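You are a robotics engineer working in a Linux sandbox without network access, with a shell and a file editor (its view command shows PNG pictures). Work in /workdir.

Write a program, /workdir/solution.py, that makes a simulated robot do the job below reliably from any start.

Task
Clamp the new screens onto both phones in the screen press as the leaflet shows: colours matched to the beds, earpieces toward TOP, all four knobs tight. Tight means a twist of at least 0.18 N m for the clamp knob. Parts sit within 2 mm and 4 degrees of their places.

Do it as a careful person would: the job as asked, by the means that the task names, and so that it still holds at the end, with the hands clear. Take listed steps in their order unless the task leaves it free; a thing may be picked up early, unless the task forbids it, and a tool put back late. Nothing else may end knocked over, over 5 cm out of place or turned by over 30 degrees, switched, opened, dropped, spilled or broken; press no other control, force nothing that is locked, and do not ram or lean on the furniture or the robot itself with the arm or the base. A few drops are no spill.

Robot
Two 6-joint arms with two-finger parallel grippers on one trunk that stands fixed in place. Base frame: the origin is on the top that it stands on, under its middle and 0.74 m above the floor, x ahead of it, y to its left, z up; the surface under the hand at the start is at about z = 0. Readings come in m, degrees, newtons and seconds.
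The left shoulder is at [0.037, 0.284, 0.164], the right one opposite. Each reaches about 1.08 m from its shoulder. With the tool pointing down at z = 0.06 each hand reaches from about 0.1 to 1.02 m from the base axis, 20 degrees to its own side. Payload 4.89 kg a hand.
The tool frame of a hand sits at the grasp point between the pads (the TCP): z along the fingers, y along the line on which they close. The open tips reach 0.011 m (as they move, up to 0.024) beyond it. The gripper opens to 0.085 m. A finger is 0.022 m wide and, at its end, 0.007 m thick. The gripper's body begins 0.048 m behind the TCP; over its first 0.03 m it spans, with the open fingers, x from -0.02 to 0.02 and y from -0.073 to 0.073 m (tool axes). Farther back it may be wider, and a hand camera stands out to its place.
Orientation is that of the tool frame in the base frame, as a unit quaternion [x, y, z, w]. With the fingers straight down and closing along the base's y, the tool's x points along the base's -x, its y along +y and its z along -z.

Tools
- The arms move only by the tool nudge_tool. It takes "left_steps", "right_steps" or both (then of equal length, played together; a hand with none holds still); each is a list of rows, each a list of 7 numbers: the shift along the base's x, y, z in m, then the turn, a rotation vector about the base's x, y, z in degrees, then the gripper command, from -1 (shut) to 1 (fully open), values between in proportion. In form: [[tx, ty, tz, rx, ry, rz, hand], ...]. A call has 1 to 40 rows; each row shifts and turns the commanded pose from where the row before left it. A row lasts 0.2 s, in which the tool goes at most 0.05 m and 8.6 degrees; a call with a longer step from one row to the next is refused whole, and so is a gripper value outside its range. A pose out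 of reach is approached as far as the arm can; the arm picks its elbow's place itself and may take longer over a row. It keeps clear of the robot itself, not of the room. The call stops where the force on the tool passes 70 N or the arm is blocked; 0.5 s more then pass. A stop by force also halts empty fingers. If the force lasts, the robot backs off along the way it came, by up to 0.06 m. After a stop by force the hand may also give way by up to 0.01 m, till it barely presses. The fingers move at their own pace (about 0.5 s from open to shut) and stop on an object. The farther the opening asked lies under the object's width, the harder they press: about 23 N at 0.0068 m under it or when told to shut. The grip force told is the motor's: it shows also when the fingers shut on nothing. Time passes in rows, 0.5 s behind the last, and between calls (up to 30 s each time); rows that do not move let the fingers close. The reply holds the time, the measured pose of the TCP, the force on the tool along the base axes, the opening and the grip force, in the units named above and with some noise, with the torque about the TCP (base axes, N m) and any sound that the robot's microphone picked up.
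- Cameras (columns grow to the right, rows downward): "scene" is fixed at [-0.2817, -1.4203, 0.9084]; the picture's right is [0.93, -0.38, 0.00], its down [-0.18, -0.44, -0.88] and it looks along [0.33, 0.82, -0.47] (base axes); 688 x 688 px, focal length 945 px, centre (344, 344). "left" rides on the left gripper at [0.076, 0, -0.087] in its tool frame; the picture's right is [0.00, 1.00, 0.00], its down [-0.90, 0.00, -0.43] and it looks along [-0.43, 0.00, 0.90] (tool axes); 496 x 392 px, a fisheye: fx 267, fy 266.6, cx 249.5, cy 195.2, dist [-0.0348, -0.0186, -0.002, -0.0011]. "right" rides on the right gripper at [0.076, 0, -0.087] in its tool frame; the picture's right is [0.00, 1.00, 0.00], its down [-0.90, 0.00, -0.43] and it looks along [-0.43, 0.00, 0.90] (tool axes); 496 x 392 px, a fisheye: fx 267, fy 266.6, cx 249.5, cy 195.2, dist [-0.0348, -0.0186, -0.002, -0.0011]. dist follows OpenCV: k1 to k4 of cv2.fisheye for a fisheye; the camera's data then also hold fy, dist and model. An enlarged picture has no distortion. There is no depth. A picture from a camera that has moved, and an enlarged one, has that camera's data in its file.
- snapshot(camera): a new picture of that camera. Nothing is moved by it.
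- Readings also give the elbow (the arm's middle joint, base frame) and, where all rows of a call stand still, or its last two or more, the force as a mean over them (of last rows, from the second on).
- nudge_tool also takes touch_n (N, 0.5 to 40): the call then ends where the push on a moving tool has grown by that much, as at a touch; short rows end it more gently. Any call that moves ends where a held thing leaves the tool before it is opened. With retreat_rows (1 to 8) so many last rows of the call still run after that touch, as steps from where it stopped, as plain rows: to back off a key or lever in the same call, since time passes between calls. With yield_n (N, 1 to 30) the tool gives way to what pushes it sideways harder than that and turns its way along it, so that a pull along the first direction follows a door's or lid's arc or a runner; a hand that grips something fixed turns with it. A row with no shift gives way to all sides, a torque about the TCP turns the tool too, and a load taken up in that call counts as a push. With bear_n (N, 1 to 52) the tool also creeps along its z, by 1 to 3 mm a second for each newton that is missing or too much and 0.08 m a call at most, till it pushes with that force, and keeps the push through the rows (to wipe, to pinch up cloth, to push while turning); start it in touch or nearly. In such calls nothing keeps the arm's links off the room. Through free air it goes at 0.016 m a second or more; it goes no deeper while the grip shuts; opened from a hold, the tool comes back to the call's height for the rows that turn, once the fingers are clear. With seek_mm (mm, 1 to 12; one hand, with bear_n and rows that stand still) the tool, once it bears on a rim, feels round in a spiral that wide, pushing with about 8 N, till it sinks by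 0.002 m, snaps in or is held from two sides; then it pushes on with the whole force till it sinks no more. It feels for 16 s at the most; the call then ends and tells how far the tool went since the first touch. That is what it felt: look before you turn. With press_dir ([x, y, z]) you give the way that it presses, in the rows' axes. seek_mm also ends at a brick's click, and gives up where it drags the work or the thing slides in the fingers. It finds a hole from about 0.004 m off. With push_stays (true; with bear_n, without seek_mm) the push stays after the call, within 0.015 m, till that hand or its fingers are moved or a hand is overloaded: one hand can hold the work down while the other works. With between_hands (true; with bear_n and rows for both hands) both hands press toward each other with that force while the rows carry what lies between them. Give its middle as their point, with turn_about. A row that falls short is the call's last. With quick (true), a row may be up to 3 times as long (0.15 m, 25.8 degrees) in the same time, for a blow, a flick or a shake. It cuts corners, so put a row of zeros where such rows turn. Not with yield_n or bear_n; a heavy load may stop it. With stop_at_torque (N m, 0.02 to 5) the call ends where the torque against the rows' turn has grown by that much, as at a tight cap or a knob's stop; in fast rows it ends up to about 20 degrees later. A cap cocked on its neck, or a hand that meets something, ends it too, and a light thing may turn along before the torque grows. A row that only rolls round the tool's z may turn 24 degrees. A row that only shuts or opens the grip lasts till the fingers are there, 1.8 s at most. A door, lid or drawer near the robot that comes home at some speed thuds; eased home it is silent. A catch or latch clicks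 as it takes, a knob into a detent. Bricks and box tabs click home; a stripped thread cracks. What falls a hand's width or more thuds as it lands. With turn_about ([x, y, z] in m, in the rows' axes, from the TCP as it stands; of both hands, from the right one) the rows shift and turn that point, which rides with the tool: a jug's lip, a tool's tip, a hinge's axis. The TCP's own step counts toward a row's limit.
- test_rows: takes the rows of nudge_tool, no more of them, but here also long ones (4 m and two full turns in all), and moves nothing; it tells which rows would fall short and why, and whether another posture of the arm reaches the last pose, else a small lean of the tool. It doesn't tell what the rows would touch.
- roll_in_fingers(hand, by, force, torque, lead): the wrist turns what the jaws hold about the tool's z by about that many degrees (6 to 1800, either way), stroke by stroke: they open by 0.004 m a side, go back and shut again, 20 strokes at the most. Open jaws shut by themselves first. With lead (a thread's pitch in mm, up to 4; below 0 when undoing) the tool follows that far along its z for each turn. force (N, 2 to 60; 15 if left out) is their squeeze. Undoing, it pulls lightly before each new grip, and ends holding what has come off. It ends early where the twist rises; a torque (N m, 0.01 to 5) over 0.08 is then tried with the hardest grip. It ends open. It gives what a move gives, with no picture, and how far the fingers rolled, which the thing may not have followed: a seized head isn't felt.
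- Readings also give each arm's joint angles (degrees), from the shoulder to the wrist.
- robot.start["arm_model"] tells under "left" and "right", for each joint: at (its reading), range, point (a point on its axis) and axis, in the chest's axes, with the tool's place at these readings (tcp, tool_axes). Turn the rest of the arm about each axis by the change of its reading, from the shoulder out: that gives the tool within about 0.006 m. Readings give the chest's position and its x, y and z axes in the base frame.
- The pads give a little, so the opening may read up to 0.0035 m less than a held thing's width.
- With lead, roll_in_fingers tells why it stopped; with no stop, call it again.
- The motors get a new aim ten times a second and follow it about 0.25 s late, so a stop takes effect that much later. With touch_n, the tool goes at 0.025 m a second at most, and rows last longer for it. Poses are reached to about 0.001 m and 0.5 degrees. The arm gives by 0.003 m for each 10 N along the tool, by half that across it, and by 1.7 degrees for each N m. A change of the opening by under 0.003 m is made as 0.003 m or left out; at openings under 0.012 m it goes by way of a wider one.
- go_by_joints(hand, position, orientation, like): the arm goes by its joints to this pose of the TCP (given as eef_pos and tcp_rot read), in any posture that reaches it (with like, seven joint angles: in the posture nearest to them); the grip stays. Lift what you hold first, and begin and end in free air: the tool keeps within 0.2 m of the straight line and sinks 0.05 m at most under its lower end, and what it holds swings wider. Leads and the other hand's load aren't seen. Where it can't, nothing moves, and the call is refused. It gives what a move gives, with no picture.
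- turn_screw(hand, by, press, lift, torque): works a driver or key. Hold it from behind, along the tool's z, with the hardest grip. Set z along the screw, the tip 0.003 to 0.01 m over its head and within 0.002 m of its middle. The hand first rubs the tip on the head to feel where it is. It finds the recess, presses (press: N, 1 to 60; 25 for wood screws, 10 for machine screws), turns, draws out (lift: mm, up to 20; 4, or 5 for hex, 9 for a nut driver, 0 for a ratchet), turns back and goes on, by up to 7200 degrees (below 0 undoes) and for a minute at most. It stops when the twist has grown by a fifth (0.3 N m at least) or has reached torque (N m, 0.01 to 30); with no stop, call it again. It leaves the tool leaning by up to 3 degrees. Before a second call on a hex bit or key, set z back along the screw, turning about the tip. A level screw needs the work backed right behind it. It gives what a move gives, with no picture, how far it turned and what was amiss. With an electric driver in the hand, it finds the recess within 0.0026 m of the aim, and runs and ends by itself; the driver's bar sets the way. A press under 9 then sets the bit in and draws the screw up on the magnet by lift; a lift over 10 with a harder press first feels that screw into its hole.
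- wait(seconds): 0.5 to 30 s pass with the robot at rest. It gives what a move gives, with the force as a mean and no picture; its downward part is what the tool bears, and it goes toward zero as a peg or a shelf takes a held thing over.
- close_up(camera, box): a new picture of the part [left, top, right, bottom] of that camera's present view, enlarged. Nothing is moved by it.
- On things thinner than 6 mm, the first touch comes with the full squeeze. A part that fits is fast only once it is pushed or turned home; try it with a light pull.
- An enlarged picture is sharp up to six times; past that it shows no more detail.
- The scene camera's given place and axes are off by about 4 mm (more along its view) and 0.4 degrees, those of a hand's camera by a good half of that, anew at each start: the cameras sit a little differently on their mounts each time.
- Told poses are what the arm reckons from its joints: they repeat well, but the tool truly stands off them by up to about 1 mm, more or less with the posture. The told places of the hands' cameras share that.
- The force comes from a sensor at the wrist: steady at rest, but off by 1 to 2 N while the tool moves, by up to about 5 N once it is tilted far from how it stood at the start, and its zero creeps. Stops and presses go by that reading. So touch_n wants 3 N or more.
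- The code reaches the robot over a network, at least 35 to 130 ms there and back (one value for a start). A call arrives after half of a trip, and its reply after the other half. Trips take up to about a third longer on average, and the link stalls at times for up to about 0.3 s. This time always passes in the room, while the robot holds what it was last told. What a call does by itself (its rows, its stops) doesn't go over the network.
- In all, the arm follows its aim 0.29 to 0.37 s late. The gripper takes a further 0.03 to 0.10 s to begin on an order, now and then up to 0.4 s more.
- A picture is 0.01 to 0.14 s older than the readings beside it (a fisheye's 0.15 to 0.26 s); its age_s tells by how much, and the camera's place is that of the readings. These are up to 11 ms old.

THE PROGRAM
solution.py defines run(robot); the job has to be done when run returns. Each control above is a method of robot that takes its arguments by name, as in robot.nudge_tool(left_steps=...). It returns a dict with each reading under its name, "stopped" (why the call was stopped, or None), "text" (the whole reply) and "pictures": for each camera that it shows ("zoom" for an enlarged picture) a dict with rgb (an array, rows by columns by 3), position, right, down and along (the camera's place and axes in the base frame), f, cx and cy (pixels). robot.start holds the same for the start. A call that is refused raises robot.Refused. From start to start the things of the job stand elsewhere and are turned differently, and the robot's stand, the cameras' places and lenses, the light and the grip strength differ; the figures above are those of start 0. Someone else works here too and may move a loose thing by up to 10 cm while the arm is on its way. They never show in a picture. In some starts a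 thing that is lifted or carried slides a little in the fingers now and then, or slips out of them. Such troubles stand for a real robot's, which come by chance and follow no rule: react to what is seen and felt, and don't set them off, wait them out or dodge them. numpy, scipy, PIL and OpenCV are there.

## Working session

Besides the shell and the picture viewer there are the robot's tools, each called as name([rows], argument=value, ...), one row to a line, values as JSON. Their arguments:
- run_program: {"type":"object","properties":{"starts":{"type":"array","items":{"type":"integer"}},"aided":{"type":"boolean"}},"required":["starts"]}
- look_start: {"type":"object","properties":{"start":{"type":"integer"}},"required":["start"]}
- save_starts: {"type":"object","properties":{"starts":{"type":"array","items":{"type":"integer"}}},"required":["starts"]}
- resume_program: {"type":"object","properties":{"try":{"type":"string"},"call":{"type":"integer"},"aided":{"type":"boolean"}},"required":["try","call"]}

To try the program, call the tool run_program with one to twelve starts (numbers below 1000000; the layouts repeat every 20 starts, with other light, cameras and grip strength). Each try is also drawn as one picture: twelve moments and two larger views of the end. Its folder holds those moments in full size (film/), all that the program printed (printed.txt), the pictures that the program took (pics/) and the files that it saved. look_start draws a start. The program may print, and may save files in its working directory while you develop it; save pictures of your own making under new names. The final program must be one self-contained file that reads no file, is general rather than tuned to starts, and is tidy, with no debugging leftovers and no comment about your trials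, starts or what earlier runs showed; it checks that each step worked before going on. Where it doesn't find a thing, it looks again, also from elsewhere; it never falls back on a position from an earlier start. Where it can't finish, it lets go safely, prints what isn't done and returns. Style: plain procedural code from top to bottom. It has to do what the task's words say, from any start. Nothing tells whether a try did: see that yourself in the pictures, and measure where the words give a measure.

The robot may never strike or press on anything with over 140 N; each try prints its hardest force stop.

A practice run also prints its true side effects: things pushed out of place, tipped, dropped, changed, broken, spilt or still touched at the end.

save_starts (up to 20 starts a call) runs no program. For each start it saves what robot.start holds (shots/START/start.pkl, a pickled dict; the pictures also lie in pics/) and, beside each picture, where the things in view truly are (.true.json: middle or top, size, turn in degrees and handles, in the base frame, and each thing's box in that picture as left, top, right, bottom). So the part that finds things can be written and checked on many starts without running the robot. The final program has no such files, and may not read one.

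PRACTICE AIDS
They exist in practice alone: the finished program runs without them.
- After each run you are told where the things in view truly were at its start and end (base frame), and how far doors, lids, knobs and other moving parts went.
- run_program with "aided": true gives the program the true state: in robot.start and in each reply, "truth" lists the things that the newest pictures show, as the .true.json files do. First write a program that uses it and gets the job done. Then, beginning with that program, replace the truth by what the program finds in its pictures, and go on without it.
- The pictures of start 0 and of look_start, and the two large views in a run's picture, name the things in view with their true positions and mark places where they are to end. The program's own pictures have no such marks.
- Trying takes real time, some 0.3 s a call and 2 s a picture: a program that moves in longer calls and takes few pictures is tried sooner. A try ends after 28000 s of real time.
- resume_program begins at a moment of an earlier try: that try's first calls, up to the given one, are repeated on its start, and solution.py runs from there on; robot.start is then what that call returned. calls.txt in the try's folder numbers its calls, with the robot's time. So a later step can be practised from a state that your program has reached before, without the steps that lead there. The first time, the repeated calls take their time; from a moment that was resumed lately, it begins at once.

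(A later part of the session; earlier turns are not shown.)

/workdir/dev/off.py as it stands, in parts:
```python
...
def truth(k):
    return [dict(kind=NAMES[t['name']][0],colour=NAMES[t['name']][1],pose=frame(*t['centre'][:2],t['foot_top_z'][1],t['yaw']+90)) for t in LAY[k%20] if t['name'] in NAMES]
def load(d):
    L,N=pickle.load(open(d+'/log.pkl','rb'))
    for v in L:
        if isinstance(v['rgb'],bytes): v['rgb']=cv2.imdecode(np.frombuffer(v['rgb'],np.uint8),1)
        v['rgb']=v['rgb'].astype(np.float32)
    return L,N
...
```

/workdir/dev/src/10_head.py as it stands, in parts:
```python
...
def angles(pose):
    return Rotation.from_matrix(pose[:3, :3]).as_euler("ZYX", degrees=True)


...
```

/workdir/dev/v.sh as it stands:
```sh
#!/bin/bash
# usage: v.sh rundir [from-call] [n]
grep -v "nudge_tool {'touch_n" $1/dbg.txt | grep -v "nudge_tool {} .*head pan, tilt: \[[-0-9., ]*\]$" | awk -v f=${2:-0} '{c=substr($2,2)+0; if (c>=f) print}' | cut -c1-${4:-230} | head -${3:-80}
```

```bash
cd /workdir; dev/v.sh runs/019_start106 0 400 200 | grep -n "" | sed -n '1,12p;70,140p'
```

```text
1: 105.7 #57 ROOM 0.746 0.742 [562.0 214.0 0.0 1.0 0.0 0.0]
2: 105.7 #57 LOOSE v15 pad(0.395,-0.055,v8.9) plate(0.388,-0.140,v7.8) pad(0.429,0.304,v6.9) body(0.242,-0.043,v6.9) body(0.276,0.286,v6.3) screen(0.237,-0.132,v5.1) plate(0.417,0.394,v4.8) screen(0.264
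3: 156.1 #84 CALIB v24 right True [368.4 135.0 15.9 -0.1 0.0 0.0] [-0.5 1.8 -0.6 0.0 -0.1 0.2] 1
4: 209.4 #115 CALIB v33 left True [367.7 134.8 16.3 -0.0 0.0 0.0] [-1.2 -0.2 2.4 0.1 0.1 -0.1] 1
5: 209.4 #117 CHOOSE body white [275.5 285.5 16.0 8.0 0.0 0.0] ('left', '[0.0 0.0 10.0 0.0 0.0 0.0]', '[367.7 180.8 24.3 -0.0 0.0 0.0]') cpu 10
6: 218.4 #121  sight v34 ('[274.1 283.3 19.4 8.1 0.0 0.2]', 'rel', '[-1.7 -2.0 3.4 0.1 0.0 0.2]') [0.99, 0.99, 0.6, 0.74]
7: 231.8 #129  pick True 0.0572
8: 235.3 #132  grip v35 True [-0.2 -0.4 -0.3 -0.0 0.1 -0.4] [0.8, 0.97, 0.63, 0.74]
9: 246.5 #138  lower True [-0.4  0.4 -0. ] 0.19
10: 251.9 #143  sight v36 ('[366.9 181.0 24.2 -0.2 0.0 0.1]', 'rel', '[-0.7 0.1 -0.1 -0.2 0.0 0.1]') [0.99, 0.99, 0.84, 0.62]
11: 251.9 #143 DONE
12: 251.9 #145 CHOOSE body black [242.4 -43.3 16.0 -4.0 0.0 0.0] ('left', '[0.0 0.0 10.0 0.0 0.0 0.0]', '[367.6 88.8 24.3 -0.0 0.0 0.0]') cpu 11
70: 603.7 #381  lower True [-0.4  0.2 -0.7] 0.3
71: 609.1 #386  sight v63 ('[367.2 89.3 36.9 179.8 -0.0 -0.0]', 'rel', '[0.4 -0.4 -0.4 -0.2 -0.0 -0.0]') [1.0, 1.0, 1.0, 0.53]
72: 609.1 #386 DONE
73: 609.1 #388 CHOOSE bar None [185.3 514.2 10.0 0.0 0.0 0.0] ('left', '[4.0 0.0 18.4 0.0 30.0 0.0]', '[367.7 180.8 47.3 -0.0 0.0 0.0]') cpu 25
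74: 620.7 #393  sight v64 ('[184.8 516.1 10.7 2.1 -0.2 0.3]', 'rel', '[-0.6 1.9 0.7 2.1 -0.2 0.3]') [0.88, 0.88, 0.82, 0.46]
75: 634.1 #401  pick True 0.0159
76: 641.5 #404  grip v65 False [-1.6 -0.1 1.0 -0.4 -7.1 0.1] [0.78, 0.45, 0.83, 0.77]
77: 644.5 #407  grip v66 True [0.7 -0.0 1.2 -0.0 0.1 0.0] [0.85, 0.67, 0.47, 0.4]
78: 650.0 #409  lower True [ 0.8 -0.4  2.2] 0.12
79: 655.6 #414  sight v67 None [0.74, 0.76, 0.5, 0.41]
80: 655.6 #414 FAILED
81: 655.6 #416 CHOOSE bar None [381.5 -247.5 10.0 0.0 0.0 0.0] ('left', '[0.0 0.0 16.1 0.0 0.0 0.0]', '[367.7 180.8 47.3 -0.0 0.0 0.0]') cpu 27
82: 666.3 #420  sight v68 ('[381.0 -249.3 11.3 -0.1 0.8 -0.0]', 'rel', '[-0.6 -1.8 1.3 -0.1 0.8 -0.0]') [0.94, 0.94, 0.71, 0.42]
83: 679.7 #428  pick True 0.0159
84: 687.5 #431  grip v69 True [0.2 0.2 -1.6 0.2 0.0 0.3] [0.92, 0.89, 0.91, 0.9]
85: 697.4 #437  lower False [-0.3  0.2 10.3] 0.37
86: 701.1 #441  grip v70 True [-0.1 -0.0 0.0 -0.1 0.6 0.3] [0.92, 0.93, 0.93, 0.93]
87: 710.9 #447  lower False [ 0.1  0.5 10.6] 0.32
88: 714.6 #451  grip v71 True [0.1 0.1 0.1 0.1 0.4 0.2] [0.91, 0.91, 0.91, 0.62]
89: 724.4 #457  lower False [-0.3  0.3 10.4] 0.45
90: 728.1 #461  grip v72 True [-0.0 -0.1 0.1 -0.0 0.4 0.2] [0.92, 0.93, 0.93, 0.91]
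91: 737.8 #467  lower False [ 0.4 -0.1 10.6] 0.32
92: 741.6 #471  grip v73 True [0.0 0.0 -0.1 -0.1 0.5 0.0] [0.91, 0.93, 0.93, 0.93]
93: 746.3 #473  lower False [-0.  -0.2 10.6] 0.2
94: 750.0 #477  grip v74 True [-0.0 0.0 -0.2 0.0 0.2 0.0] [0.93, 0.93, 0.93, 0.93]
95: 759.0 #483  lower False [-0.4  0.7 18.1] 0.48
96: 762.5 #487  grip v75 True [-0.1 0.0 0.3 0.3 -3.8 -0.1] [0.89, 0.89, 0.61, 0.89]
97: 769.9 #491  lower False [ 0.3 -0.1  9.9] 0.26
98: 771.7 #492  put failed
99: 776.0 #495  grip v76 True [-0.1 0.0 -0.3 -0.1 0.2 0.1] [0.91, 0.89, 0.91, 0.89]
100: 786.5 #501  lower True [0.  0.2 0.7] 0.36
101: 789.8 #503 FAILED
102: 789.8 #505 CHOOSE bar None [150.0 175.0 10.0 -0.4 0.0 0.0] ('left', '[0.0 0.0 16.1 0.0 0.0 0.0]', '[367.7 180.8 47.3 -0.0 0.0 0.0]') cpu 34
103: 793.5 #509  sight v77 ('[150.1 174.7 11.0 -0.5 0.7 -0.0]', 'rel', '[0.1 -0.3 1.0 -0.1 0.7 -0.0]') [0.95, 0.95, 0.7, 0.42]
104: 806.9 #517  pick True 0.0159
105: 810.8 #520  grip v78 True [0.1 -0.8 0.0 0.1 0.2 0.3] [0.93, 0.93, 0.93, 0.93]
106: 820.7 #526  lower False [ 0.6 -0.3 10.2] 0.29
107: 824.5 #530  grip v79 True [0.0 -0.0 0.0 0.0 0.5 0.1] [0.92, 0.93, 0.93, 0.93]
108: 831.8 #534  lower False [0.3 0.1 9.9] 0.44
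109: 835.6 #538  grip v80 True [-0.1 0.0 -0.2 -0.1 0.2 0.1] [0.94, 0.93, 0.93, 0.93]
110: 845.2 #544  lower False [ 0.2 -0.4  9.5] 0.56
111: 849.0 #548  grip v81 True [0.0 0.0 0.1 0.0 0.4 0.0] [0.91, 0.91, 0.91, 0.61]
112: 856.2 #552  lower False [ 0.5 -0.2 10.1] 0.29
113: 860.1 #556  grip v82 True [0.0 -0.1 0.2 -0.0 0.5 0.2] [0.93, 0.91, 0.92, 0.64]
114: 870.1 #562  lower False [-0.   0.6 10.1] 0.15
115: 873.9 #566  grip v83 True [-0.0 0.0 -0.1 0.0 0.5 -0.1] [0.91, 0.93, 0.91, 0.93]
116: 879.7 #569  lower False [ 0.3 -0.1 10.2] 0.07
117: 883.5 #573  grip v84 True [0.0 -0.0 0.2 0.0 0.6 -0.1] [0.9, 0.91, 0.91, 0.91]
118: 889.6 #576  lower False [-0.   0.4 10. ] 0.41
119: 891.4 #577  put failed
120: 895.7 #580  grip v85 True [-0.0 0.1 -0.5 -0.1 -0.1 -0.1] [0.91, 0.89, 0.89, 0.89]
121: 906.7 #586  lower True [-0.4 -0.7  1.7] 0.1
122: 910.0 #588 FAILED
123: 910.0 #590 CHOOSE bar None [150.0 175.0 10.0 -0.1 0.0 0.0] ('left', '[0.0 0.0 16.1 0.0 0.0 0.0]', '[367.7 180.8 47.3 -0.0 0.0 0.0]') cpu 41
124: 913.7 #594  sight v86 ('[150.1 174.3 11.0 -0.1 0.8 0.2]', 'rel', '[0.1 -0.7 1.0 0.0 0.8 0.2]') [0.95, 0.95, 0.7, 0.51]
125: 926.8 #602     nudge_tool {} [0.151, 0.1746, 0.0616] 0.0 [0.7, -0.8, 0.0] stopped in row 7 (left hand): the held thing left the tool; the commanded pose is now the measured one
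126: 926.8 #602  pick False 0.0
127: 926.8 #602 FAILED
128:1017.1 #656 LOOSE v102 bar(0.367,0.197,v3.2) bar(0.157,0.194,v2.4) knob(0.463,0.511,v1.6) knob(0.338,-0.358,v1.5) knob(0.173,-0.261,v1.5) knob(0.351,0.609,v0.6)
129:1017.1 #656 CHOOSE bar None [366.6 197.0 10.0 0.0 0.0 0.0] None cpu 48
130:1017.1 #656 CHOOSE bar None [366.6 197.0 10.0 0.0 0.0 0.0] None cpu 49
131:1017.1 #656 FAILED
132:1017.1 #658 CHOOSE bar None [157.0 194.4 10.0 0.0 0.0 0.0] ('right', '[0.0 0.0 16.1 0.0 0.0 0.0]', '[368.5 181.0 46.9 -0.1 0.0 0.0]') cpu 49
133:1036.2 #663  sight v103 None [0.3, 0.23, 0.23, 0.28]
134:1036.2 #663 FAILED
135:1129.8 #717 LOOSE v119 knob(0.338,-0.357,v1.7) knob(0.175,-0.257,v1.7) knob(0.350,0.608,v1.0) knob(0.462,0.512,v1.0) bar(0.276,-0.477,v0.6) bar(0.417,-0.474,v0.2)
136:1149.4 #723 CHOOSE bar None [417.1 -473.6 10.0 0.0 0.0 0.0] ('right', '[0.0 0.0 16.1 0.0 0.0 0.0]', '[368.5 181.0 46.9 -0.1 0.0 0.0]') cpu 56
137:1159.1 #727  sight v120 None [0.42, 0.42, 0.42, 0.35]
138:1159.1 #727 FAILED
139:1159.1 #729 CHOOSE bar None [275.6 -476.9 10.0 0.0 0.0 0.0] ('right', '[-1.8 0.0 18.1 0.0 15.0 0.0]', '[368.5 181.0 46.9 -0.1 0.0 0.0]') cpu 57
140:1164.3 #733  sight v121 None [0.41, 0.41, 0.41, 0.43]
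```

```bash
cd /workdir; cat > dev/v.sh <<'EOF'
#!/bin/bash
# usage: v.sh rundir [from-call] [n] [width]
grep -v "nudge_tool {'touch_n" $1/dbg.txt | grep -v "nudge_tool {} .*head pan, tilt: \[[-0-9., ]*\]$" | awk -v f=${2:-0} '{c=substr($2,2)+0; if (c>=f) { if ($3=="test:") {n++; if (n<=1) print} else { if (n>1) print "      ... " n " tests"; n=0; print}}}' | cut -c1-${4:-200} | head -${3:-80}
EOF
dev/v.sh runs/019_start103 192 70; echo; dev/v.sh runs/019_start112 0 400 | grep -v "DONE\| lower True\| pick True\| grip v.* True" | cut -c1-190 | head -110
```

```text
 343.9 #192  sight v42 ('[267.1 31.2 27.2 0.1 0.4 0.2]', 'rel', '[-0.3 0.4 0.0 0.0 0.4 0.2]') [0.85, 0.85, 0.81, 0.69]
 343.9 #192 DONE
 356.2 #197    test: left hand would fall short: row 37 (row 37: the arm would meet the robot's body; short by 0.015 m and 0.0 degrees; no clear posture reaches the last pose from here; it do
      ... 52 tests
 356.2 #248 CHOOSE screen black [84.3 -260.6 16.0 -8.0 0.0 0.0] None cpu 20
 356.2 #249    test: left hand would fall short: row 37 (row 37: the arm would meet the robot's body; short by 0.015 m and 0.0 degrees; no clear posture reaches the last pose from here; it do
      ... 47 tests
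 356.2 #297 CHOOSE screen black [84.3 -260.6 16.0 -8.0 0.0 0.0] ('left', '[43.8 0.0 17.9 0.0 30.0 0.0]', '[300.0 -450.0 3.0 37.0 0.0 0.0]') cpu 25
 386.3 #301  sight v43 ('[80.6 -258.2 13.5 -10.3 -0.5 -0.1]', 'rel', '[-4.0 1.8 -2.5 -2.3 -0.5 -0.1]') [1.0, 1.0, 0.78, 1.0]
 396.3 #306  pick True 0.0568
 398.9 #308     nudge_tool {} [0.2468, -0.3467, 0.0607] 0.0 [0.4, 0.4, 0.7] head pan, tilt: [-1.6, 67.0] | stopped in row 9 (left hand): the held thing left the tool; the commanded pose is now the mea
 398.9 #308  travel failed left [335.0 -423.8 55.8 36.9 29.9 -0.0] at [246.8 -346.7 60.7 23.1 29.8 -0.0]
 398.9 #308  put failed
 398.9 #308 FAILED
 497.3 #363 LOOSE v59 pad(0.331,0.131,v7.8) pad(0.251,-0.197,v7.3) plate(0.343,0.221,v6.8) plate(0.235,-0.286,v3.6) bar(0.483,0.367,v2.8) knob(0.353,0.377,v2.1) bar(0.281,-0.462,v1.6) knob(0.384,-0.35
 515.3 #369 CHOOSE screen black [159.7 -320.0 16.0 -12.0 0.0 0.0] ('left', '[-3.0 0.0 17.2 0.0 15.0 0.0]', '[268.6 -60.9 26.9 0.1 0.0 0.0]') cpu 30
 525.4 #373  sight v60 ('[157.2 -318.6 10.3 -13.5 1.6 4.2]', 'rel', '[-2.8 0.8 -5.7 -1.5 1.6 4.2]') [0.59, 0.6, 0.51, 0.41]
 525.4 #373 FAILED
 525.4 #375 CHOOSE screen black [157.2 -318.6 10.3 -13.5 1.6 4.2] ('left', '[5.8 0.0 17.1 0.0 45.0 0.0]', '[268.6 -60.9 26.9 0.1 0.0 0.0]') cpu 31
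 532.5 #379  sight v61 ('[157.0 -319.4 6.0 -13.1 0.3 4.1]', 'rel', '[0.1 -1.2 -4.2 0.5 -1.2 -0.1]') [0.85, 0.71, 0.83, 0.5]
 532.5 #379 FAILED
 532.5 #379 CHOOSE screen black [157.0 -319.4 6.0 -13.1 0.3 4.1] None cpu 32
 532.5 #379 CHOOSE screen black [157.0 -319.4 6.0 -13.1 0.3 4.1] None cpu 33
 532.5 #379 FAILED
 635.3 #434 LOOSE v77 pad(0.333,0.135,v9.1) plate(0.345,0.219,v6.5) pad(0.252,-0.199,v5.9) plate(0.234,-0.286,v3.0) bar(0.483,0.364,v2.1) knob(0.386,-0.359,v2.0) knob(0.353,0.377,v1.9) bar(0.282,-0.46
 635.3 #434 CHOOSE screen black [161.9 -321.4 16.0 -12.0 0.0 0.0] None cpu 39
 635.3 #434 CHOOSE screen black [161.9 -321.4 16.0 -12.0 0.0 0.0] None cpu 40
 635.3 #434 FAILED
 735.6 #488 LOOSE v93 pad(0.332,0.135,v8.3) pad(0.252,-0.197,v6.8) plate(0.345,0.220,v6.5) plate(0.235,-0.285,v2.9) bar(0.484,0.368,v2.2) knob(0.354,0.377,v2.0) knob(0.385,-0.357,v1.7) knob(0.224,-0.4
 754.6 #494 CHOOSE screen black [283.6 -688.7 16.0 -176.0 0.0 0.0] ('right', '[0.0 0.0 15.0 180.0 0.0 0.0]', '[267.6 -61.2 27.2 0.1 0.0 0.0]') cpu 46
 769.0 #499  sight v94 None [0.35, 0.35, 0.33, 0.44]
 769.0 #499 FAILED
 869.3 #554 LOOSE v110 pad(0.331,0.134,v8.4) pad(0.251,-0.197,v7.2) plate(0.343,0.221,v6.8) plate(0.235,-0.286,v3.1) bar(0.484,0.368,v2.6) knob(0.355,0.379,v2.1) bar(0.281,-0.462,v1.6) knob(0.386,-0.3
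 869.3 #555    test: left hand would fall short: row 36 (row 36: the arm would meet the robot's body; short by 0.009 m and 0.0 degrees; no clear posture reaches the last pose from here; it do
      ... 2 tests
 869.3 #556 CHOOSE screen black [159.7 -323.0 16.0 -12.0 0.0 0.0] None cpu 53
 869.3 #557    test: left hand would fall short: row 36 (row 36: the arm would meet the robot's body; short by 0.009 m and 0.0 degrees; no clear posture reaches the last pose from here; it do
      ... 2 tests
 869.3 #558 CHOOSE screen black [159.7 -323.0 16.0 -12.0 0.0 0.0] None cpu 54
 869.3 #558 FAILED
 971.0 #612 LOOSE v126 pad(0.333,0.135,v9.0) plate(0.345,0.219,v6.5) pad(0.252,-0.199,v5.9) plate(0.234,-0.286,v3.1) bar(0.485,0.368,v2.1) knob(0.384,-0.359,v2.0) knob(0.353,0.377,v1.9) bar(0.282,-0.4
 980.3 #613 END tests 256 cpu 60

 110.2 #57 ROOM 0.606 0.646 [402.0 38.0 0.0 -1.0 0.0 0.0]
 110.2 #57 LOOSE v15 pad(0.286,-0.123,v8.9) pad(0.285,0.214,v8.5) plate(0.289,-0.215,v5.8) plate(0.270,0.304,v5.1) body(0.135,0.195,v4.9) body(0.130,-0.141,v3.5) knob(0.405,-0.243,v2.6) scre
 162.7 #84 CALIB v24 right True [218.2 34.7 16.4 -0.1 0.0 0.0] [-1.7 1.8 5.6 0.4 -0.2 -0.1] 1
 217.5 #115 CALIB v33 left True [218.2 34.9 16.0 0.1 0.0 0.0] [0.7 -1.7 0.0 -0.5 -0.0 0.1] 1
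 231.4 #121 CHOOSE body white [135.5 194.5 16.0 8.0 0.0 0.0] ('right', '[0.0 0.0 10.0 0.0 0.0 0.0]', '[218.3 80.7 24.4 -0.1 0.0 0.0]') cpu 11
 239.9 #125  sight v34 ('[133.6 196.6 19.6 8.1 0.1 0.0]', 'rel', '[-1.5 2.3 3.6 0.1 0.1 0.0]') [1.0, 1.0, 0.6, 0.74]
 246.4 #129  settle failed [0.1 -0.3 0.5 -0.3 0.3 -0.1]
 249.2 #131  pick False 0.0691
 249.2 #131 FAILED
 343.8 #185 LOOSE v50 pad(0.289,0.218,v8.4) pad(0.283,-0.128,v8.3) plate(0.292,-0.214,v6.4) plate(0.277,0.305,v4.9) body(0.136,0.197,v3.9) knob(0.406,-0.248,v2.8) body(0.127,-0.142,v2.4) scr
 363.4 #191 CHOOSE body white [136.4 197.0 16.0 8.0 0.0 0.0] ('right', '[0.0 0.0 10.0 0.0 0.0 0.0]', '[218.3 80.7 24.4 -0.1 0.0 0.0]') cpu 17
 371.6 #195  sight v51 ('[133.8 196.5 19.3 8.0 0.1 0.1]', 'rel', '[-2.6 -0.1 3.3 0.0 0.1 0.1]') [1.0, 1.0, 0.41, 0.75]
 406.7 #217  sight v53 ('[218.1 80.5 24.4 0.2 0.1 0.1]', 'rel', '[-0.2 -0.2 0.1 0.3 0.1 0.1]') [0.99, 0.99, 0.57, 0.99]
 406.7 #219 CHOOSE body black [127.4 -142.0 16.0 4.0 0.0 0.0] ('right', '[0.0 0.0 10.0 0.0 0.0 0.0]', '[218.1 -11.3 24.4 -0.1 0.0 0.0]') cpu 19
 413.2 #223  sight v54 ('[127.6 -142.5 19.5 5.8 0.3 0.1]', 'rel', '[0.2 -0.5 3.5 1.8 0.3 0.1]') [0.97, 1.0, 0.58, 0.58]
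 448.4 #245  sight v56 ('[218.0 -11.3 24.7 0.2 0.3 0.1]', 'rel', '[-0.1 0.0 0.3 0.3 0.3 0.1]') [0.93, 0.96, 0.47, 0.91]
 448.4 #246    test: right hand would fall short: row 29 (row 29: the arm would meet the robot's body; short by 0.018 m and 0.0 degrees; no clear posture reaches the last pose from here; it 
      ... 12 tests
 448.4 #259 CHOOSE screen white [125.9 284.4 16.0 8.0 0.0 0.0] ('right', '[5.8 0.0 17.1 0.0 45.0 0.0]', '[218.3 80.7 27.4 -0.1 0.0 0.0]') cpu 23
 461.8 #263  sight v57 ('[121.4 283.7 14.0 8.1 -0.2 -0.3]', 'rel', '[-4.6 -0.1 -2.0 0.1 -0.2 -0.3]') [0.86, 0.86, 0.7, 0.62]
 474.7 #271  pick False 0.0691
 474.7 #271 FAILED
 574.9 #326 LOOSE v73 pad(0.288,0.218,v8.5) pad(0.282,-0.129,v8.4) plate(0.291,-0.214,v5.2) plate(0.276,0.305,v4.9) knob(0.406,-0.246,v3.0) screen(0.141,-0.226,v2.5) screen(0.123,0.283,v1.3)
 595.1 #331    test: right hand would fall short: row 20 (row 20: the arm would meet the robot's body; short by 0.021 m and 0.0 degrees; no clear posture reaches the last pose from here; it 
      ... 16 tests
 595.1 #348 CHOOSE screen white [123.2 283.2 16.0 8.0 0.0 0.0] ('right', '[42.0 0.0 15.0 0.0 0.0 0.0]', '[218.3 80.7 27.4 -0.1 0.0 0.0]') cpu 33
 609.3 #352  sight v74 ('[121.2 283.8 14.2 8.0 -0.0 0.2]', 'rel', '[-1.9 0.8 -1.8 0.0 -0.0 0.2]') [0.86, 0.86, 0.46, 0.67]
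 638.1 #369  lower False [ 0.7  0.5 12.8] 0.48
 652.4 #379  lower False [ 0.1  0.4 12.6] 0.34
 662.7 #386  lower False [ 0.   0.  12.7] 0.24
 675.6 #395  lower False [ 0.2  0.  12.7] 0.09
 689.8 #405  lower False [ 0.7  0.3 12.6] 0.36
 698.6 #411  lower False [-0.8 -0.5 12.9] 0.26
 712.7 #421  lower False [-0.5 -0.2 12.7] 0.23
 714.8 #422  put failed
 714.8 #422  travel failed right [491.5 299.7 53.8 0.3 -0.2 1.1] at [260.6 80.8 92.7 0.3 -0.3 0.8]
 714.8 #422  put failed
 714.8 #422  travel failed right [454.1 320.4 53.8 -44.7 -0.2 1.1] at [260.6 80.8 92.7 0.3 -0.3 0.8]
 714.8 #422  put failed
 714.8 #422  travel failed right [491.5 349.7 53.8 0.3 -0.2 1.1] at [260.6 80.8 92.7 0.3 -0.3 0.8]
 714.8 #422  put failed
 714.8 #422  travel failed right [454.1 345.4 53.8 -44.7 -0.2 1.1] at [260.6 80.8 92.7 0.3 -0.3 0.8]
 714.8 #422  put failed
 732.8 #431  lower False [0.2 0.5 8.8] 0.51
 746.5 #441  lower False [0.  0.1 8.5] 0.18
 755.5 #447  lower False [-0.3  0.   8.6] 0.3
 769.5 #457  lower False [ 0.3 -0.6 10.4] 0.34
 782.5 #466  lower False [-0.3  0.9  9. ] 0.34
 793.9 #474  lower False [-0.3  0.1 10. ] 0.24
 808.2 #484  lower False [0.  0.6 9.1] 0.65
 810.1 #485  put failed
 810.1 #485  travel failed right [565.9 299.6 53.7 0.0 -2.2 1.3] at [379.1 395.5 53.9 -44.9 -2.1 1.1]
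 810.1 #485  put failed
 823.0 #494  lower False [ 0.6 -0.3  9.6] 0.41
 837.1 #504  lower False [0.3 0.4 9.7] 0.25
 851.1 #514  lower False [ 0.4  0.4 10.1] 0.16
 865.3 #524  lower False [0.1 0.5 9.6] 0.4
 879.6 #534  lower False [0.4 0.6 9.8] 0.53
 889.7 #541  lower False [ 0.3 -0.3  9.6] 0.31
 903.9 #551  lower False [0.6 0.1 9.8] 0.32
 905.8 #552  put failed
 909.0 #555  put failed
 909.0 #555  travel failed right [542.0 349.9 54.1 -0.1 1.4 0.2] at [364.6 449.0 53.4 -0.3 -2.6 0.9]
 909.0 #555  put failed
 909.0 #555  travel failed right [392.0 449.9 54.1 -0.1 1.4 0.2] at [364.6 449.0 53.4 -0.3 -2.6 0.9]
 909.0 #555  put failed
 928.8 #566 FAILED
 928.8 #567    test: right hand would fall short: row 12, 13 (row 12: the arm would meet the robot's body; short by 0.018 m and 0.0 degrees; no clear posture reaches the last pose from here;
      ... 16 tests
 928.8 #584 CHOOSE screen white [121.2 283.8 14.2 8.0 -0.0 0.2] ('right', '[42.0 0.0 15.0 0.0 0.0 0.0]', '[218.3 80.7 27.4 -0.1 0.0 0.0]') cpu 52
 936.5 #588  sight v98 ('[125.6 286.6 14.0 5.8 0.0 0.4]', 'rel', '[4.7 2.2 -0.2 -2.2 0.0 0.2]') [0.86, 0.86, 0.73, 0.59]
 965.9 #605  lower False [-0.2 -0.5 12.2] 0.36
 980.1 #615  lower False [ 0.1  0.4 12.1] 0.26
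 989.0 #621  lower False [ 0.1  0.  11.8] 0.25
1003.2 #631  lower False [-0.5  0.2 11.8] 0.32
1017.2 #641  lower False [ 0.1  0.3 12. ] 0.26
1031.4 #651  lower False [-0.1  0.3 11.9] 0.39
1041.8 #658  lower False [-0.3 -0.1 12. ] 0.25
1043.9 #659  put failed
1043.9 #659  travel failed right [492.4 300.2 53.8 0.3 -0.3 0.1] at [260.8 80.3 92.5 0.3 -0.3 0.1]
1043.9 #659  put failed
1043.9 #659  travel failed right [455.1 320.1 53.8 -44.7 -0.3 0.1] at [260.8 80.3 92.5 0.3 -0.3 0.1]
1043.9 #659  put failed
1043.9 #659  travel failed right [492.4 350.2 53.8 0.3 -0.3 0.1] at [260.8 80.3 92.5 0.3 -0.3 0.1]
1043.9 #659  put failed
1043.9 #659  travel failed right [455.1 345.1 53.8 -44.7 -0.3 0.1] at [260.8 80.3 92.5 0.3 -0.3 0.1]
1043.9 #659  put failed
1060.8 #668  lower False [-0.1  0.2 12.5] 0.28
1074.5 #678  lower False [0.8 0.4 9.4] 0.41
1088.9 #688  lower False [-0.5  0.3  8.2] 0.37
1103.3 #698  lower False [-0.8  0.1  8.6] 0.44
1113.6 #705  lower False [-0.2  0.1  8.9] 0.49
1127.8 #715  lower False [0.1 0.9 9.4] 0.58
1141.8 #725  lower False [ 0.3 -0.3  9.9] 0.3
1143.7 #726  put failed
1143.7 #726  travel failed right [567.4 300.1 54.0 0.2 -0.4 0.0] at [379.8 395.3 54.4 -45.0 -0.1 -0.2]
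1143.7 #726  put failed
1156.6 #735  lower False [-0.2  0.8  9.8] 0.35
1170.8 #745  lower False [0.4 0.4 9.8] 0.28
1184.8 #755  lower False [-0.5  0.3  9.6] 0.56
1199.1 #765  lower False [-0.2  0.2 10. ] 0.45
1213.7 #775  lower False [0.  0.3 9.8] 0.31
1223.9 #782  lower False [0.3 0.3 9.9] 0.18
1238.1 #792  lower False [-0.2  0.1 10. ] 0.43
1240.0 #793  put failed
1240.0 #793  travel failed right [367.4 450.2 54.0 0.2 -0.4 0.0] at [330.3 419.3 53.9 -44.8 -1.0 -0.2]
1240.0 #793  put failed
1240.0 #793  travel failed right [529.9 380.1 54.0 45.2 -0.4 0.0] at [330.3 419.3 53.9 -44.8 -1.0 -0.2]
1240.0 #793  put failed
1240.0 #793  travel failed right [379.9 480.1 54.0 45.2 -0.4 0.0] at [330.3 419.3 53.9 -44.8 -1.0 -0.2]
```

View /workdir/runs/019_start103/film.png

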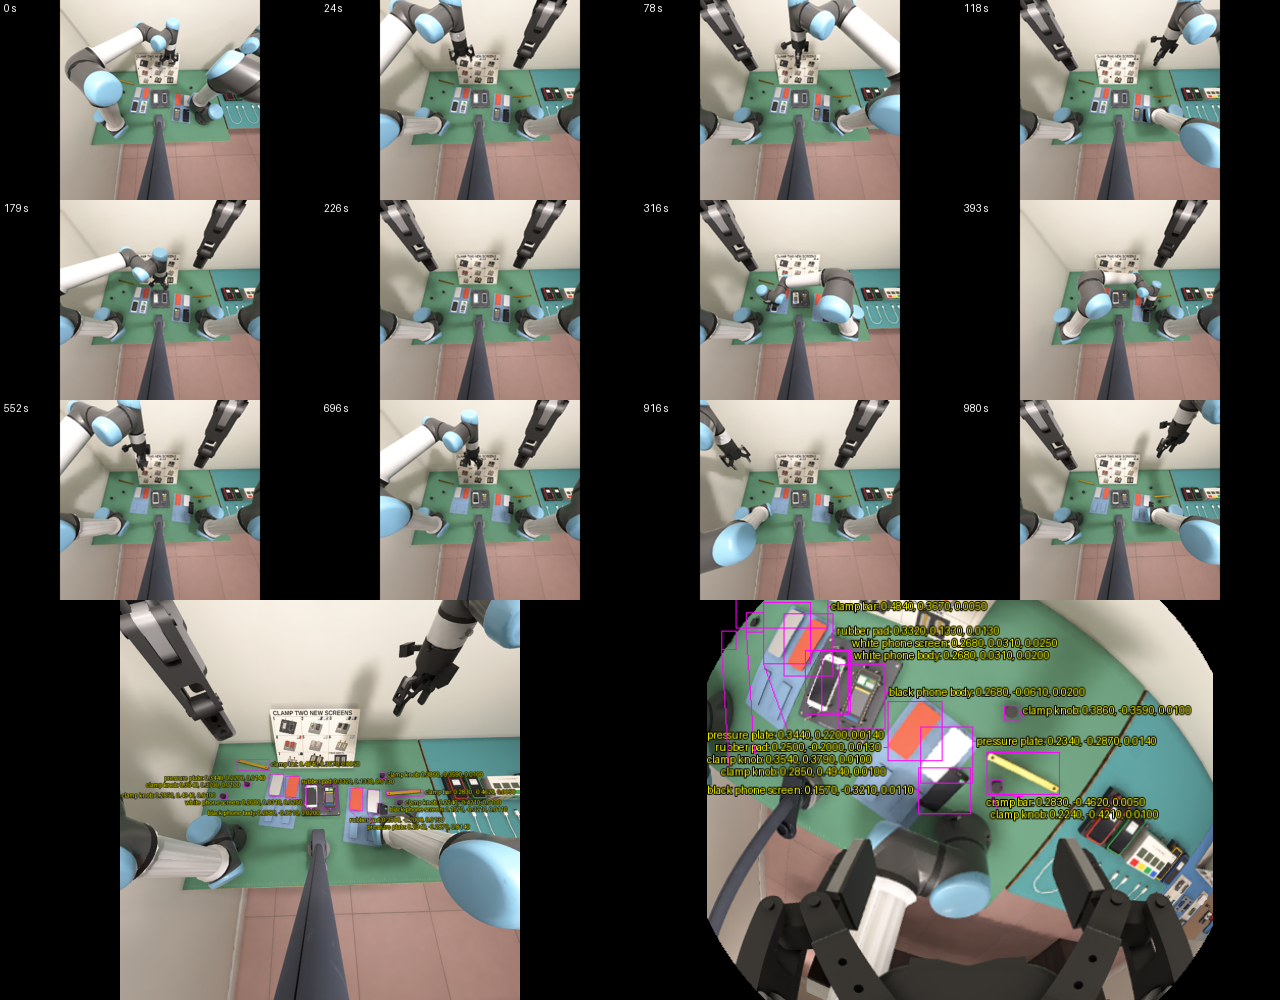

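```bash
cd /workdir; dev/v.sh runs/019_start112 790 400 | grep -v "DONE\| lower True\| pick True\| grip v.* True\|put failed\|lower False" | cut -c1-190 | head -70; grep -n "#43[0-2] " runs/019_start112/dbg.txt | cut -c1-250;  grep -n "#42[2-9] " runs/019_start112/dbg.txt | cut -c1-250
```

```text
1240.0 #793  travel failed right [367.4 450.2 54.0 0.2 -0.4 0.0] at [330.3 419.3 53.9 -44.8 -1.0 -0.2]
1240.0 #793  travel failed right [529.9 380.1 54.0 45.2 -0.4 0.0] at [330.3 419.3 53.9 -44.8 -1.0 -0.2]
1240.0 #793  travel failed right [379.9 480.1 54.0 45.2 -0.4 0.0] at [330.3 419.3 53.9 -44.8 -1.0 -0.2]
1259.4 #804 FAILED
1259.4 #805    test: right hand would fall short: row 12, 13 (row 12: the arm would meet the robot's body; short by 0.014 m and 0.0 degrees; no clear posture reaches the last pose from here;
      ... 12 tests
1259.4 #818 CHOOSE screen white [125.6 286.6 14.0 5.8 0.0 0.4] ('right', '[5.8 0.0 17.1 0.0 45.0 0.0]', '[218.3 80.7 27.4 -0.1 0.0 0.0]') cpu 70
1269.7 #822  sight v121 ('[137.1 288.4 14.0 4.7 0.7 -0.2]', 'rel', '[11.6 0.6 0.0 -1.1 0.7 -0.5]') [0.8, 0.8, 0.73, 0.65]
1305.4 #844  sight v123 ('[202.4 80.5 5.6 -0.4 -1.2 0.2]', 'rel', '[-15.9 -0.2 -21.8 -0.2 -1.2 0.2]') [0.73, 0.73, 0.69, 0.74]
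1305.4 #844 FAILED
1305.4 #844 CHOOSE screen white [202.4 80.5 5.6 -0.4 -1.2 0.2] None cpu 72
1305.4 #844 CHOOSE screen white [202.4 80.5 5.6 -0.4 -1.2 0.2] None cpu 73
1305.4 #844 FAILED
1403.6 #898 LOOSE v139 pad(0.285,-0.129,v9.1) pad(0.291,0.217,v8.2) plate(0.292,-0.215,v5.8) plate(0.276,0.304,v4.9) knob(0.405,-0.251,v2.6) screen(0.141,-0.228,v2.0) knob(0.473,0.398,v1.5) 
1403.6 #898 CHOOSE screen white [215.8 74.3 16.0 0.0 0.0 0.0] None cpu 80
1403.6 #898 CHOOSE screen white [215.8 74.3 16.0 0.0 0.0 0.0] None cpu 81
1403.6 #898 FAILED
1505.0 #952 LOOSE v155 pad(0.283,-0.128,v8.4) pad(0.289,0.215,v8.2) plate(0.292,-0.214,v6.4) plate(0.274,0.305,v4.8) knob(0.406,-0.248,v2.8) screen(0.139,-0.226,v2.5) knob(0.473,0.397,v1.8) 
1505.0 #954 CHOOSE screen white [214.0 82.6 16.0 0.0 0.0 0.0] ('right', '[0.0 0.0 15.0 0.0 0.0 0.0]', '[218.3 80.7 27.4 -0.1 0.0 0.0]') cpu 88
1520.7 #958  sight v156 ('[217.6 80.4 27.5 -0.3 0.2 0.2]', 'rel', '[3.6 -2.2 11.5 -0.3 0.2 0.2]') [0.85, 0.73, 0.73, 0.81]
1533.8 #964 CHOOSE screen black [139.0 -225.6 16.0 4.0 0.0 0.0] ('left', '[0.0 0.0 15.0 0.0 0.0 0.0]', '[218.3 -11.1 27.0 0.1 0.0 0.0]') cpu 88
1542.4 #968  sight v157 ('[136.8 -229.9 13.5 6.0 -0.1 -0.3]', 'rel', '[-2.5 -4.1 -2.5 2.0 -0.1 -0.3]') [1.0, 1.0, 0.7, 0.6]
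1577.9 #990  sight v159 ('[217.6 -10.3 27.0 0.0 -0.7 -1.5]', 'rel', '[-0.8 0.8 0.1 -0.1 -0.7 -1.5]') [0.88, 0.88, 0.56, 0.72]
1577.9 #992 CHOOSE pad None [289.0 214.6 16.0 8.0 0.0 0.0] ('left', '[0.0 0.0 14.0 0.0 0.0 0.0]', '[218.1 80.9 31.0 0.1 0.0 0.0]') cpu 89
1585.0 #996  sight v160 ('[288.2 218.3 14.8 8.9 0.1 -0.2]', 'rel', '[-0.3 3.7 -1.2 0.9 0.1 -0.2]') [1.0, 1.0, 0.71, 0.7]
1629.4 #1024  sight v163 ('[217.7 81.4 31.1 0.1 0.3 -0.1]', 'rel', '[-0.4 0.5 0.1 0.0 0.3 -0.1]') [0.98, 0.98, 0.7, 0.57]
1629.4 #1026 CHOOSE pad None [282.7 -128.0 16.0 4.0 0.0 0.0] ('left', '[0.0 0.0 14.0 0.0 0.0 0.0]', '[218.3 -11.1 31.0 0.1 0.0 0.0]') cpu 91
1635.8 #1030  sight v164 ('[282.8 -126.0 15.1 6.0 0.0 -0.2]', 'rel', '[0.2 1.9 -0.9 2.0 0.0 -0.2]') [1.0, 1.0, 0.77, 0.7]
1742.3 #1100  sight v171 ('[218.5 -10.4 30.5 -0.0 -0.0 -0.3]', 'rel', '[0.2 0.7 -0.4 -0.1 -0.0 -0.3]') [1.0, 1.0, 0.7, 0.67]
1742.3 #1101    test: left hand would fall short: row 33 (row 33: the arm would meet the robot's body; short by 0.005 m and 0.0 degrees; no clear posture reaches the last pose from here; it 
1755.2 #1107 CHOOSE plate None [274.0 304.6 16.0 8.0 0.0 0.0] ('right', '[0.0 0.0 12.0 0.0 0.0 0.0]', '[218.3 80.7 37.4 -0.1 0.0 0.0]') cpu 95
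1763.8 #1111  sight v172 ('[274.9 304.8 17.2 8.6 0.0 -0.0]', 'rel', '[0.9 0.0 1.2 0.6 0.0 -0.0]') [1.0, 1.0, 0.78, 0.91]
1799.3 #1133  sight v174 ('[218.0 81.1 37.1 -0.0 0.3 -0.0]', 'rel', '[-0.3 0.4 -0.3 0.1 0.3 -0.0]') [1.0, 0.91, 1.0, 0.5]
1799.3 #1135 CHOOSE plate None [292.4 -214.0 16.0 4.0 0.0 0.0] ('right', '[0.0 0.0 12.0 0.0 0.0 0.0]', '[218.1 -11.3 37.4 -0.1 0.0 0.0]') cpu 97
1807.3 #1139  sight v175 ('[291.7 -214.2 17.3 5.8 0.0 0.1]', 'rel', '[-0.7 -0.1 1.3 1.8 0.0 0.1]') [1.0, 1.0, 0.53, 0.91]
1843.2 #1161  sight v177 ('[217.8 -11.4 37.2 -0.1 0.2 0.0]', 'rel', '[-0.2 -0.1 -0.2 0.1 0.2 0.0]') [1.0, 1.0, 1.0, 0.5]
1855.9 #1166    test: left hand would fall short: row 32 (row 32: the arm would meet the robot's body; short by 0.006 m and 0.0 degrees; no clear posture reaches the last pose from here; it 
1865.7 #1172 CHOOSE bar None [256.4 527.0 10.0 120.0 0.0 0.0] ('right', '[-4.0 0.0 18.4 180.0 30.0 0.0]', '[218.3 80.7 47.4 179.9 0.0 0.0]') cpu 98
1877.4 #1177  sight v178 ('[255.6 526.1 10.6 118.2 0.6 -0.1]', 'rel', '[-0.5 1.1 0.6 -1.8 0.6 -0.1]') [0.8, 0.8, 0.76, 0.68]
1914.0 #1199  sight v180 ('[217.5 80.7 47.7 -179.8 1.8 -0.2]', 'rel', '[0.8 -0.1 0.3 0.3 1.8 -0.2]') [0.86, 0.85, 0.42, 0.42]
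1928.0 #1205 CHOOSE bar None [220.3 -469.0 10.0 9.0 0.0 0.0] ('left', '[0.0 0.0 16.1 180.0 0.0 0.0]', '[218.3 -11.1 47.0 0.1 0.0 0.0]') cpu 100
1939.6 #1210  sight v181 ('[219.4 -469.6 10.3 9.2 -0.9 0.2]', 'rel', '[-0.9 -0.4 0.3 0.2 -0.9 0.2]') [0.99, 0.99, 0.75, 0.66]
1939.6 #1210 FAILED
1957.4 #1217 CHOOSE bar None [219.4 -469.6 10.3 9.2 -0.9 0.2] ('right', '[4.0 0.0 18.4 0.0 30.0 0.0]', '[218.1 -11.3 47.4 -0.1 0.0 0.0]') cpu 101
1969.4 #1222  sight v182 None [0.85, 0.85, 0.49, 0.85]
1969.4 #1222 FAILED
2071.1 #1277 LOOSE v198 knob(0.405,-0.248,v3.0) knob(0.472,0.410,v1.3) bar(0.252,-0.573,v0.5) knob(0.146,0.514,v0.4) knob(0.001,-0.249,v0.2)
2090.9 #1282    test: right hand would fall short: row 28 (row 28: the arm would meet the robot's body; short by 0.006 m and 0.0 degrees; no clear posture reaches the last pose from here; it
      ... 2 tests
2090.9 #1285 CHOOSE bar None [252.1 -572.6 10.0 0.0 0.0 0.0] ('right', '[-1.8 0.0 18.1 0.0 15.0 0.0]', '[218.1 -11.3 47.4 -0.1 0.0 0.0]') cpu 108
2104.8 #1290  sight v199 None [0.46, 0.32, 0.32, 0.41]
2104.8 #1290 FAILED
2205.8 #1345 LOOSE v215 knob(0.407,-0.247,v2.3) knob(0.472,0.407,v1.3) knob(0.000,-0.251,v0.5) knob(0.146,0.513,v0.4) bar(0.388,-0.573,v0.2)
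2225.9 #1351 CHOOSE bar None [387.7 -573.4 10.0 0.0 0.0 0.0] ('right', '[0.0 0.0 16.1 0.0 0.0 0.0]', '[218.1 -11.3 47.4 -0.1 0.0 0.0]') cpu 115
2237.9 #1356  sight v216 None [0.41, 0.41, 0.36, 0.33]
2237.9 #1356 FAILED
2336.7 #1411 LOOSE v232 knob(0.406,-0.248,v2.8) knob(0.473,0.407,v1.5) bar(0.217,0.112,v0.6) knob(0.147,0.515,v0.3)
2336.7 #1411 CHOOSE bar None [216.7 112.0 10.0 0.0 0.0 0.0] None cpu 123
2336.7 #1411 CHOOSE bar None [216.7 112.0 10.0 0.0 0.0 0.0] None cpu 124
2336.7 #1411 FAILED
2439.6 #1465 LOOSE v248 knob(0.405,-0.248,v3.0) knob(0.470,0.396,v1.5) knob(0.146,0.514,v0.4) bar(0.492,-0.573,v0.4)
2439.6 #1467 CHOOSE bar None [492.1 -572.6 10.0 0.0 0.0 0.0] ('right', '[0.0 0.0 16.1 0.0 0.0 0.0]', '[218.1 -11.3 47.4 -0.1 0.0 0.0]') cpu 130
2454.4 #1471  sight v249 None [0.43, 0.43, 0.46, 0.45]
2454.4 #1471 FAILED
2553.3 #1526 LOOSE v265 knob(0.407,-0.246,v2.3) knob(0.472,0.409,v1.2) knob(0.001,-0.250,v0.5) knob(0.147,0.516,v0.3) bar(0.092,-0.572,v0.3)
2572.6 #1531    test: right hand would fall short: row 31 (row 31: the arm would meet the robot's body; short by 0.003 m and 0.0 degrees; no clear posture reaches the last pose from here; it
2572.6 #1533 CHOOSE bar None [91.6 -571.7 10.0 0.0 0.0 0.0] ('right', '[29.0 0.0 16.8 0.0 45.0 0.0]', '[218.1 -11.3 47.4 -0.1 0.0 0.0]') cpu 138
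2587.8 #1538  sight v266 None [0.28, 0.28, 0.43, 0.45]
2587.8 #1538 FAILED
2592.2 #1539 END tests 391 cpu 138
98: 732.8 #431     nudge_tool {'touch_n': 4} [0.3793, 0.3959, 0.0276] 0.0572 [0.0, -0.1, -0.1] stopped in row 11 (right hand): touch
99: 732.8 #431  lower False [0.2 0.5 8.8] 0.51
88: 714.8 #422  put failed
89: 714.8 #422  travel failed right [491.5 299.7 53.8 0.3 -0.2 1.1] at [260.6 80.8 92.7 0.3 -0.3 0.8]
90: 714.8 #422  put failed
91: 714.8 #422  travel failed right [454.1 320.4 53.8 -44.7 -0.2 1.1] at [260.6 80.8 92.7 0.3 -0.3 0.8]
92: 714.8 #422  put failed
93: 714.8 #422  travel failed right [491.5 349.7 53.8 0.3 -0.2 1.1] at [260.6 80.8 92.7 0.3 -0.3 0.8]
94: 714.8 #422  put failed
95: 714.8 #422  travel failed right [454.1 345.4 53.8 -44.7 -0.2 1.1] at [260.6 80.8 92.7 0.3 -0.3 0.8]
96: 714.8 #422  put failed
97: 722.4 #425  grip v82 True [0.0 -0.1 -0.1 0.1 -0.2 0.0] [0.82, 0.81, 0.82, 0.84]
```

View /workdir/runs/019_start112/film.png

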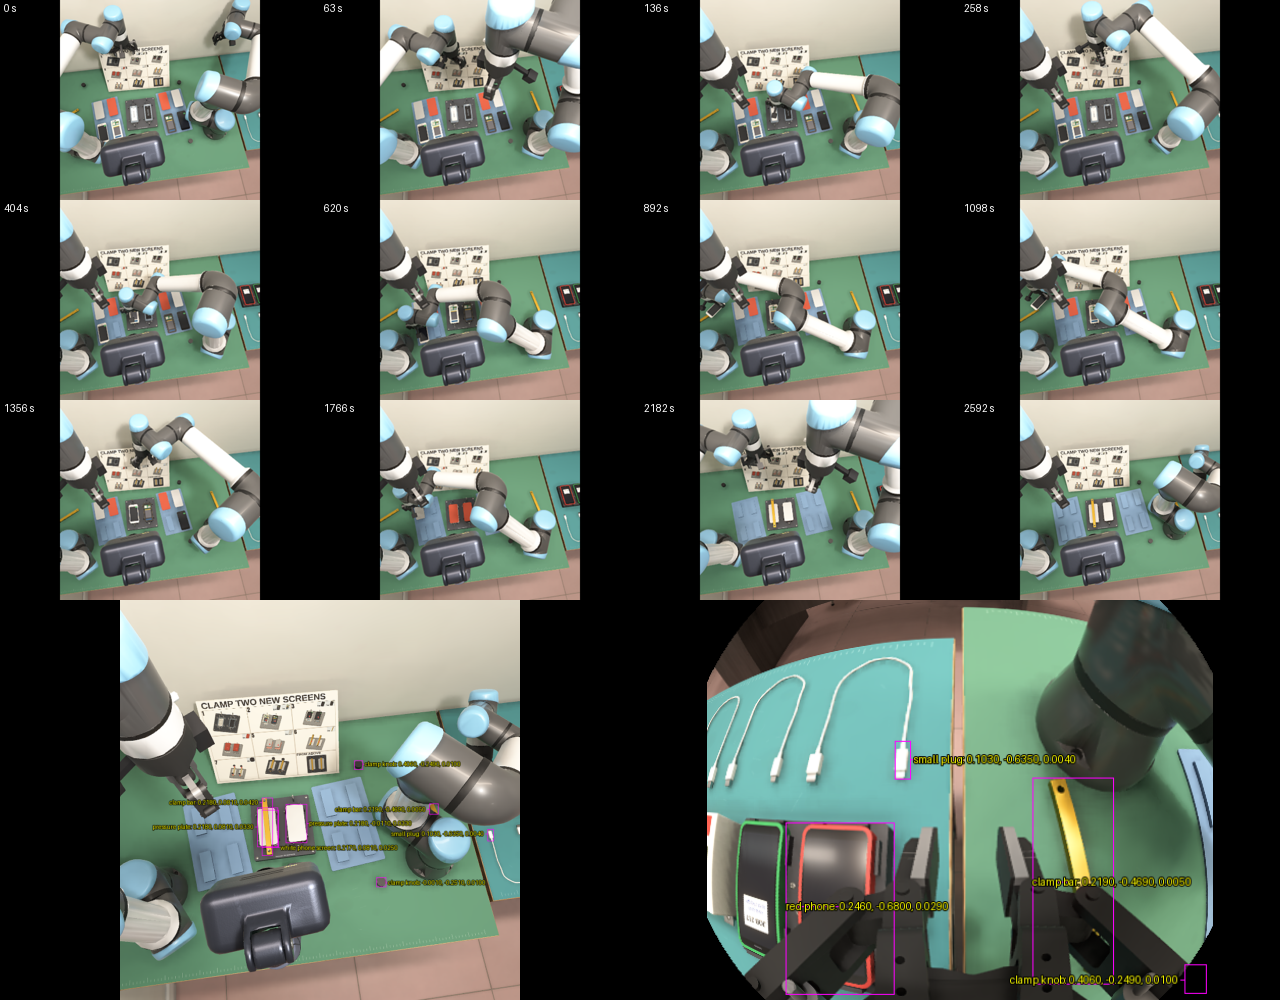

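```bash
cd /workdir; cat dev/t8.py; python3 - <<'EOF'
import pickle,numpy as np
s=pickle.load(open('shots/0/start.pkl','rb'))
for h in ('left','right'):
    m=s['arm_model'][h]
    for k,v in m.items(): print(h,k,np.round(v,3).tolist())
exec(open('dev/off.py').read())
for k in range(20):
    out=[]
    for t in truth(k):
        p=t['pose'][:2,3]
        r=min(norm(p-(0.06,0.42)),norm(p-(0.06,-0.42)))
        if r<0.235: out.append(f"{t['kind']}({p[0]:.2f},{p[1]:.2f},y{angles(t['pose'])[0]:.0f}) r={r:.3f}")
    print(k,'; '.join(out))
EOF
```

```text
from off import *
R=pickle.load(open('dev/rooms.pkl','rb'))
def use(robot,hand): NOW['working']=hand; NOW['aim'][hand]=stations(hand)[0]
import off; off.use=use; off.in_reach=lambda *a: True
for k in map(int,sys.argv[1:]):
    b,back,left,lf=R[k]
    NOW.update(base={'left':np.array([.06,.42]),'right':np.array([.06,-.42])},aim={},working='left',placed=[],white_side=1,beds={h:b for h in HANDS})
    NOW['parked']={h:arm_spheres(h,stations(h)[-1]) for h in HANDS}
    use(None,'left'); NOW['room']=fixtures(b,back,left,lf); NOW['loose']=truth(k); s='';t0=time.time()
    for part in list_parts():
        kind,colour,goal=part['kind'],part['colour'],part['goal']
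        if not like(part,NOW['loose']): continue
        th=min([t for t in NOW['loose'] if (t['kind'],t['colour'])==(kind,colour)],key=lambda t:apart(t['pose'],b@goal))
        c=choose_hold(None,th,{h:alike(kind,b@goal) for h in HANDS})
        if c is None: s+=f" {kind}:NONE{th['pose'][:2,3]}"
        else:
            a=angles(c[1]@DOWN); s+=' '+c[0][0]+('' if abs(a[1])<1 else f"({kind} {a[1]:.0f})")
        NOW['loose']=[t for t in NOW['loose'] if t is not th]; NOW['placed'].append(dict(th,pose=b@goal))
    print(k,s,round(time.time()-t0,1),flush=True)
left at [9.66, 0.02, 0.0, 93.09, 93.13, 89.96, 9.68]
left range [[-170.0, 170.0], [-95.0, 112.0], [0.0, 0.0], [2.0, 164.0], [-66.0, 273.0], [-170.0, 170.0], [-175.0, 175.0]]
left point [[0.06, 0.42, 0.0], [0.037, 0.284, 0.0], [0.037, 0.284, 0.0], [0.059, 0.413, 0.425], [0.445, 0.347, 0.404], [0.424, 0.222, 0.404], [0.522, 0.205, 0.304]]
left axis [[0.0, 0.0, -1.0], [0.168, 0.986, 0.0], [0.0, 0.0, 0.0], [0.168, 0.986, 0.0], [-0.168, -0.986, 0.0], [0.986, -0.168, 0.0], [-0.0, 0.001, 1.0]]Traceback (most recent call last):
  File "<stdin>", line 5, in <module>
    return _wrapfunc(a, 'round', decimals=decimals, out=out)
    return _wrapit(obj, method, *args, **kwds)
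    result = getattr(arr, method)(*args, **kwds)
numpy._core._exceptions._UFuncOutputCastingError: Cannot cast ufunc 'multiply' output from dtype('float64') to dtype('bool') with casting rule 'same_kind'
```

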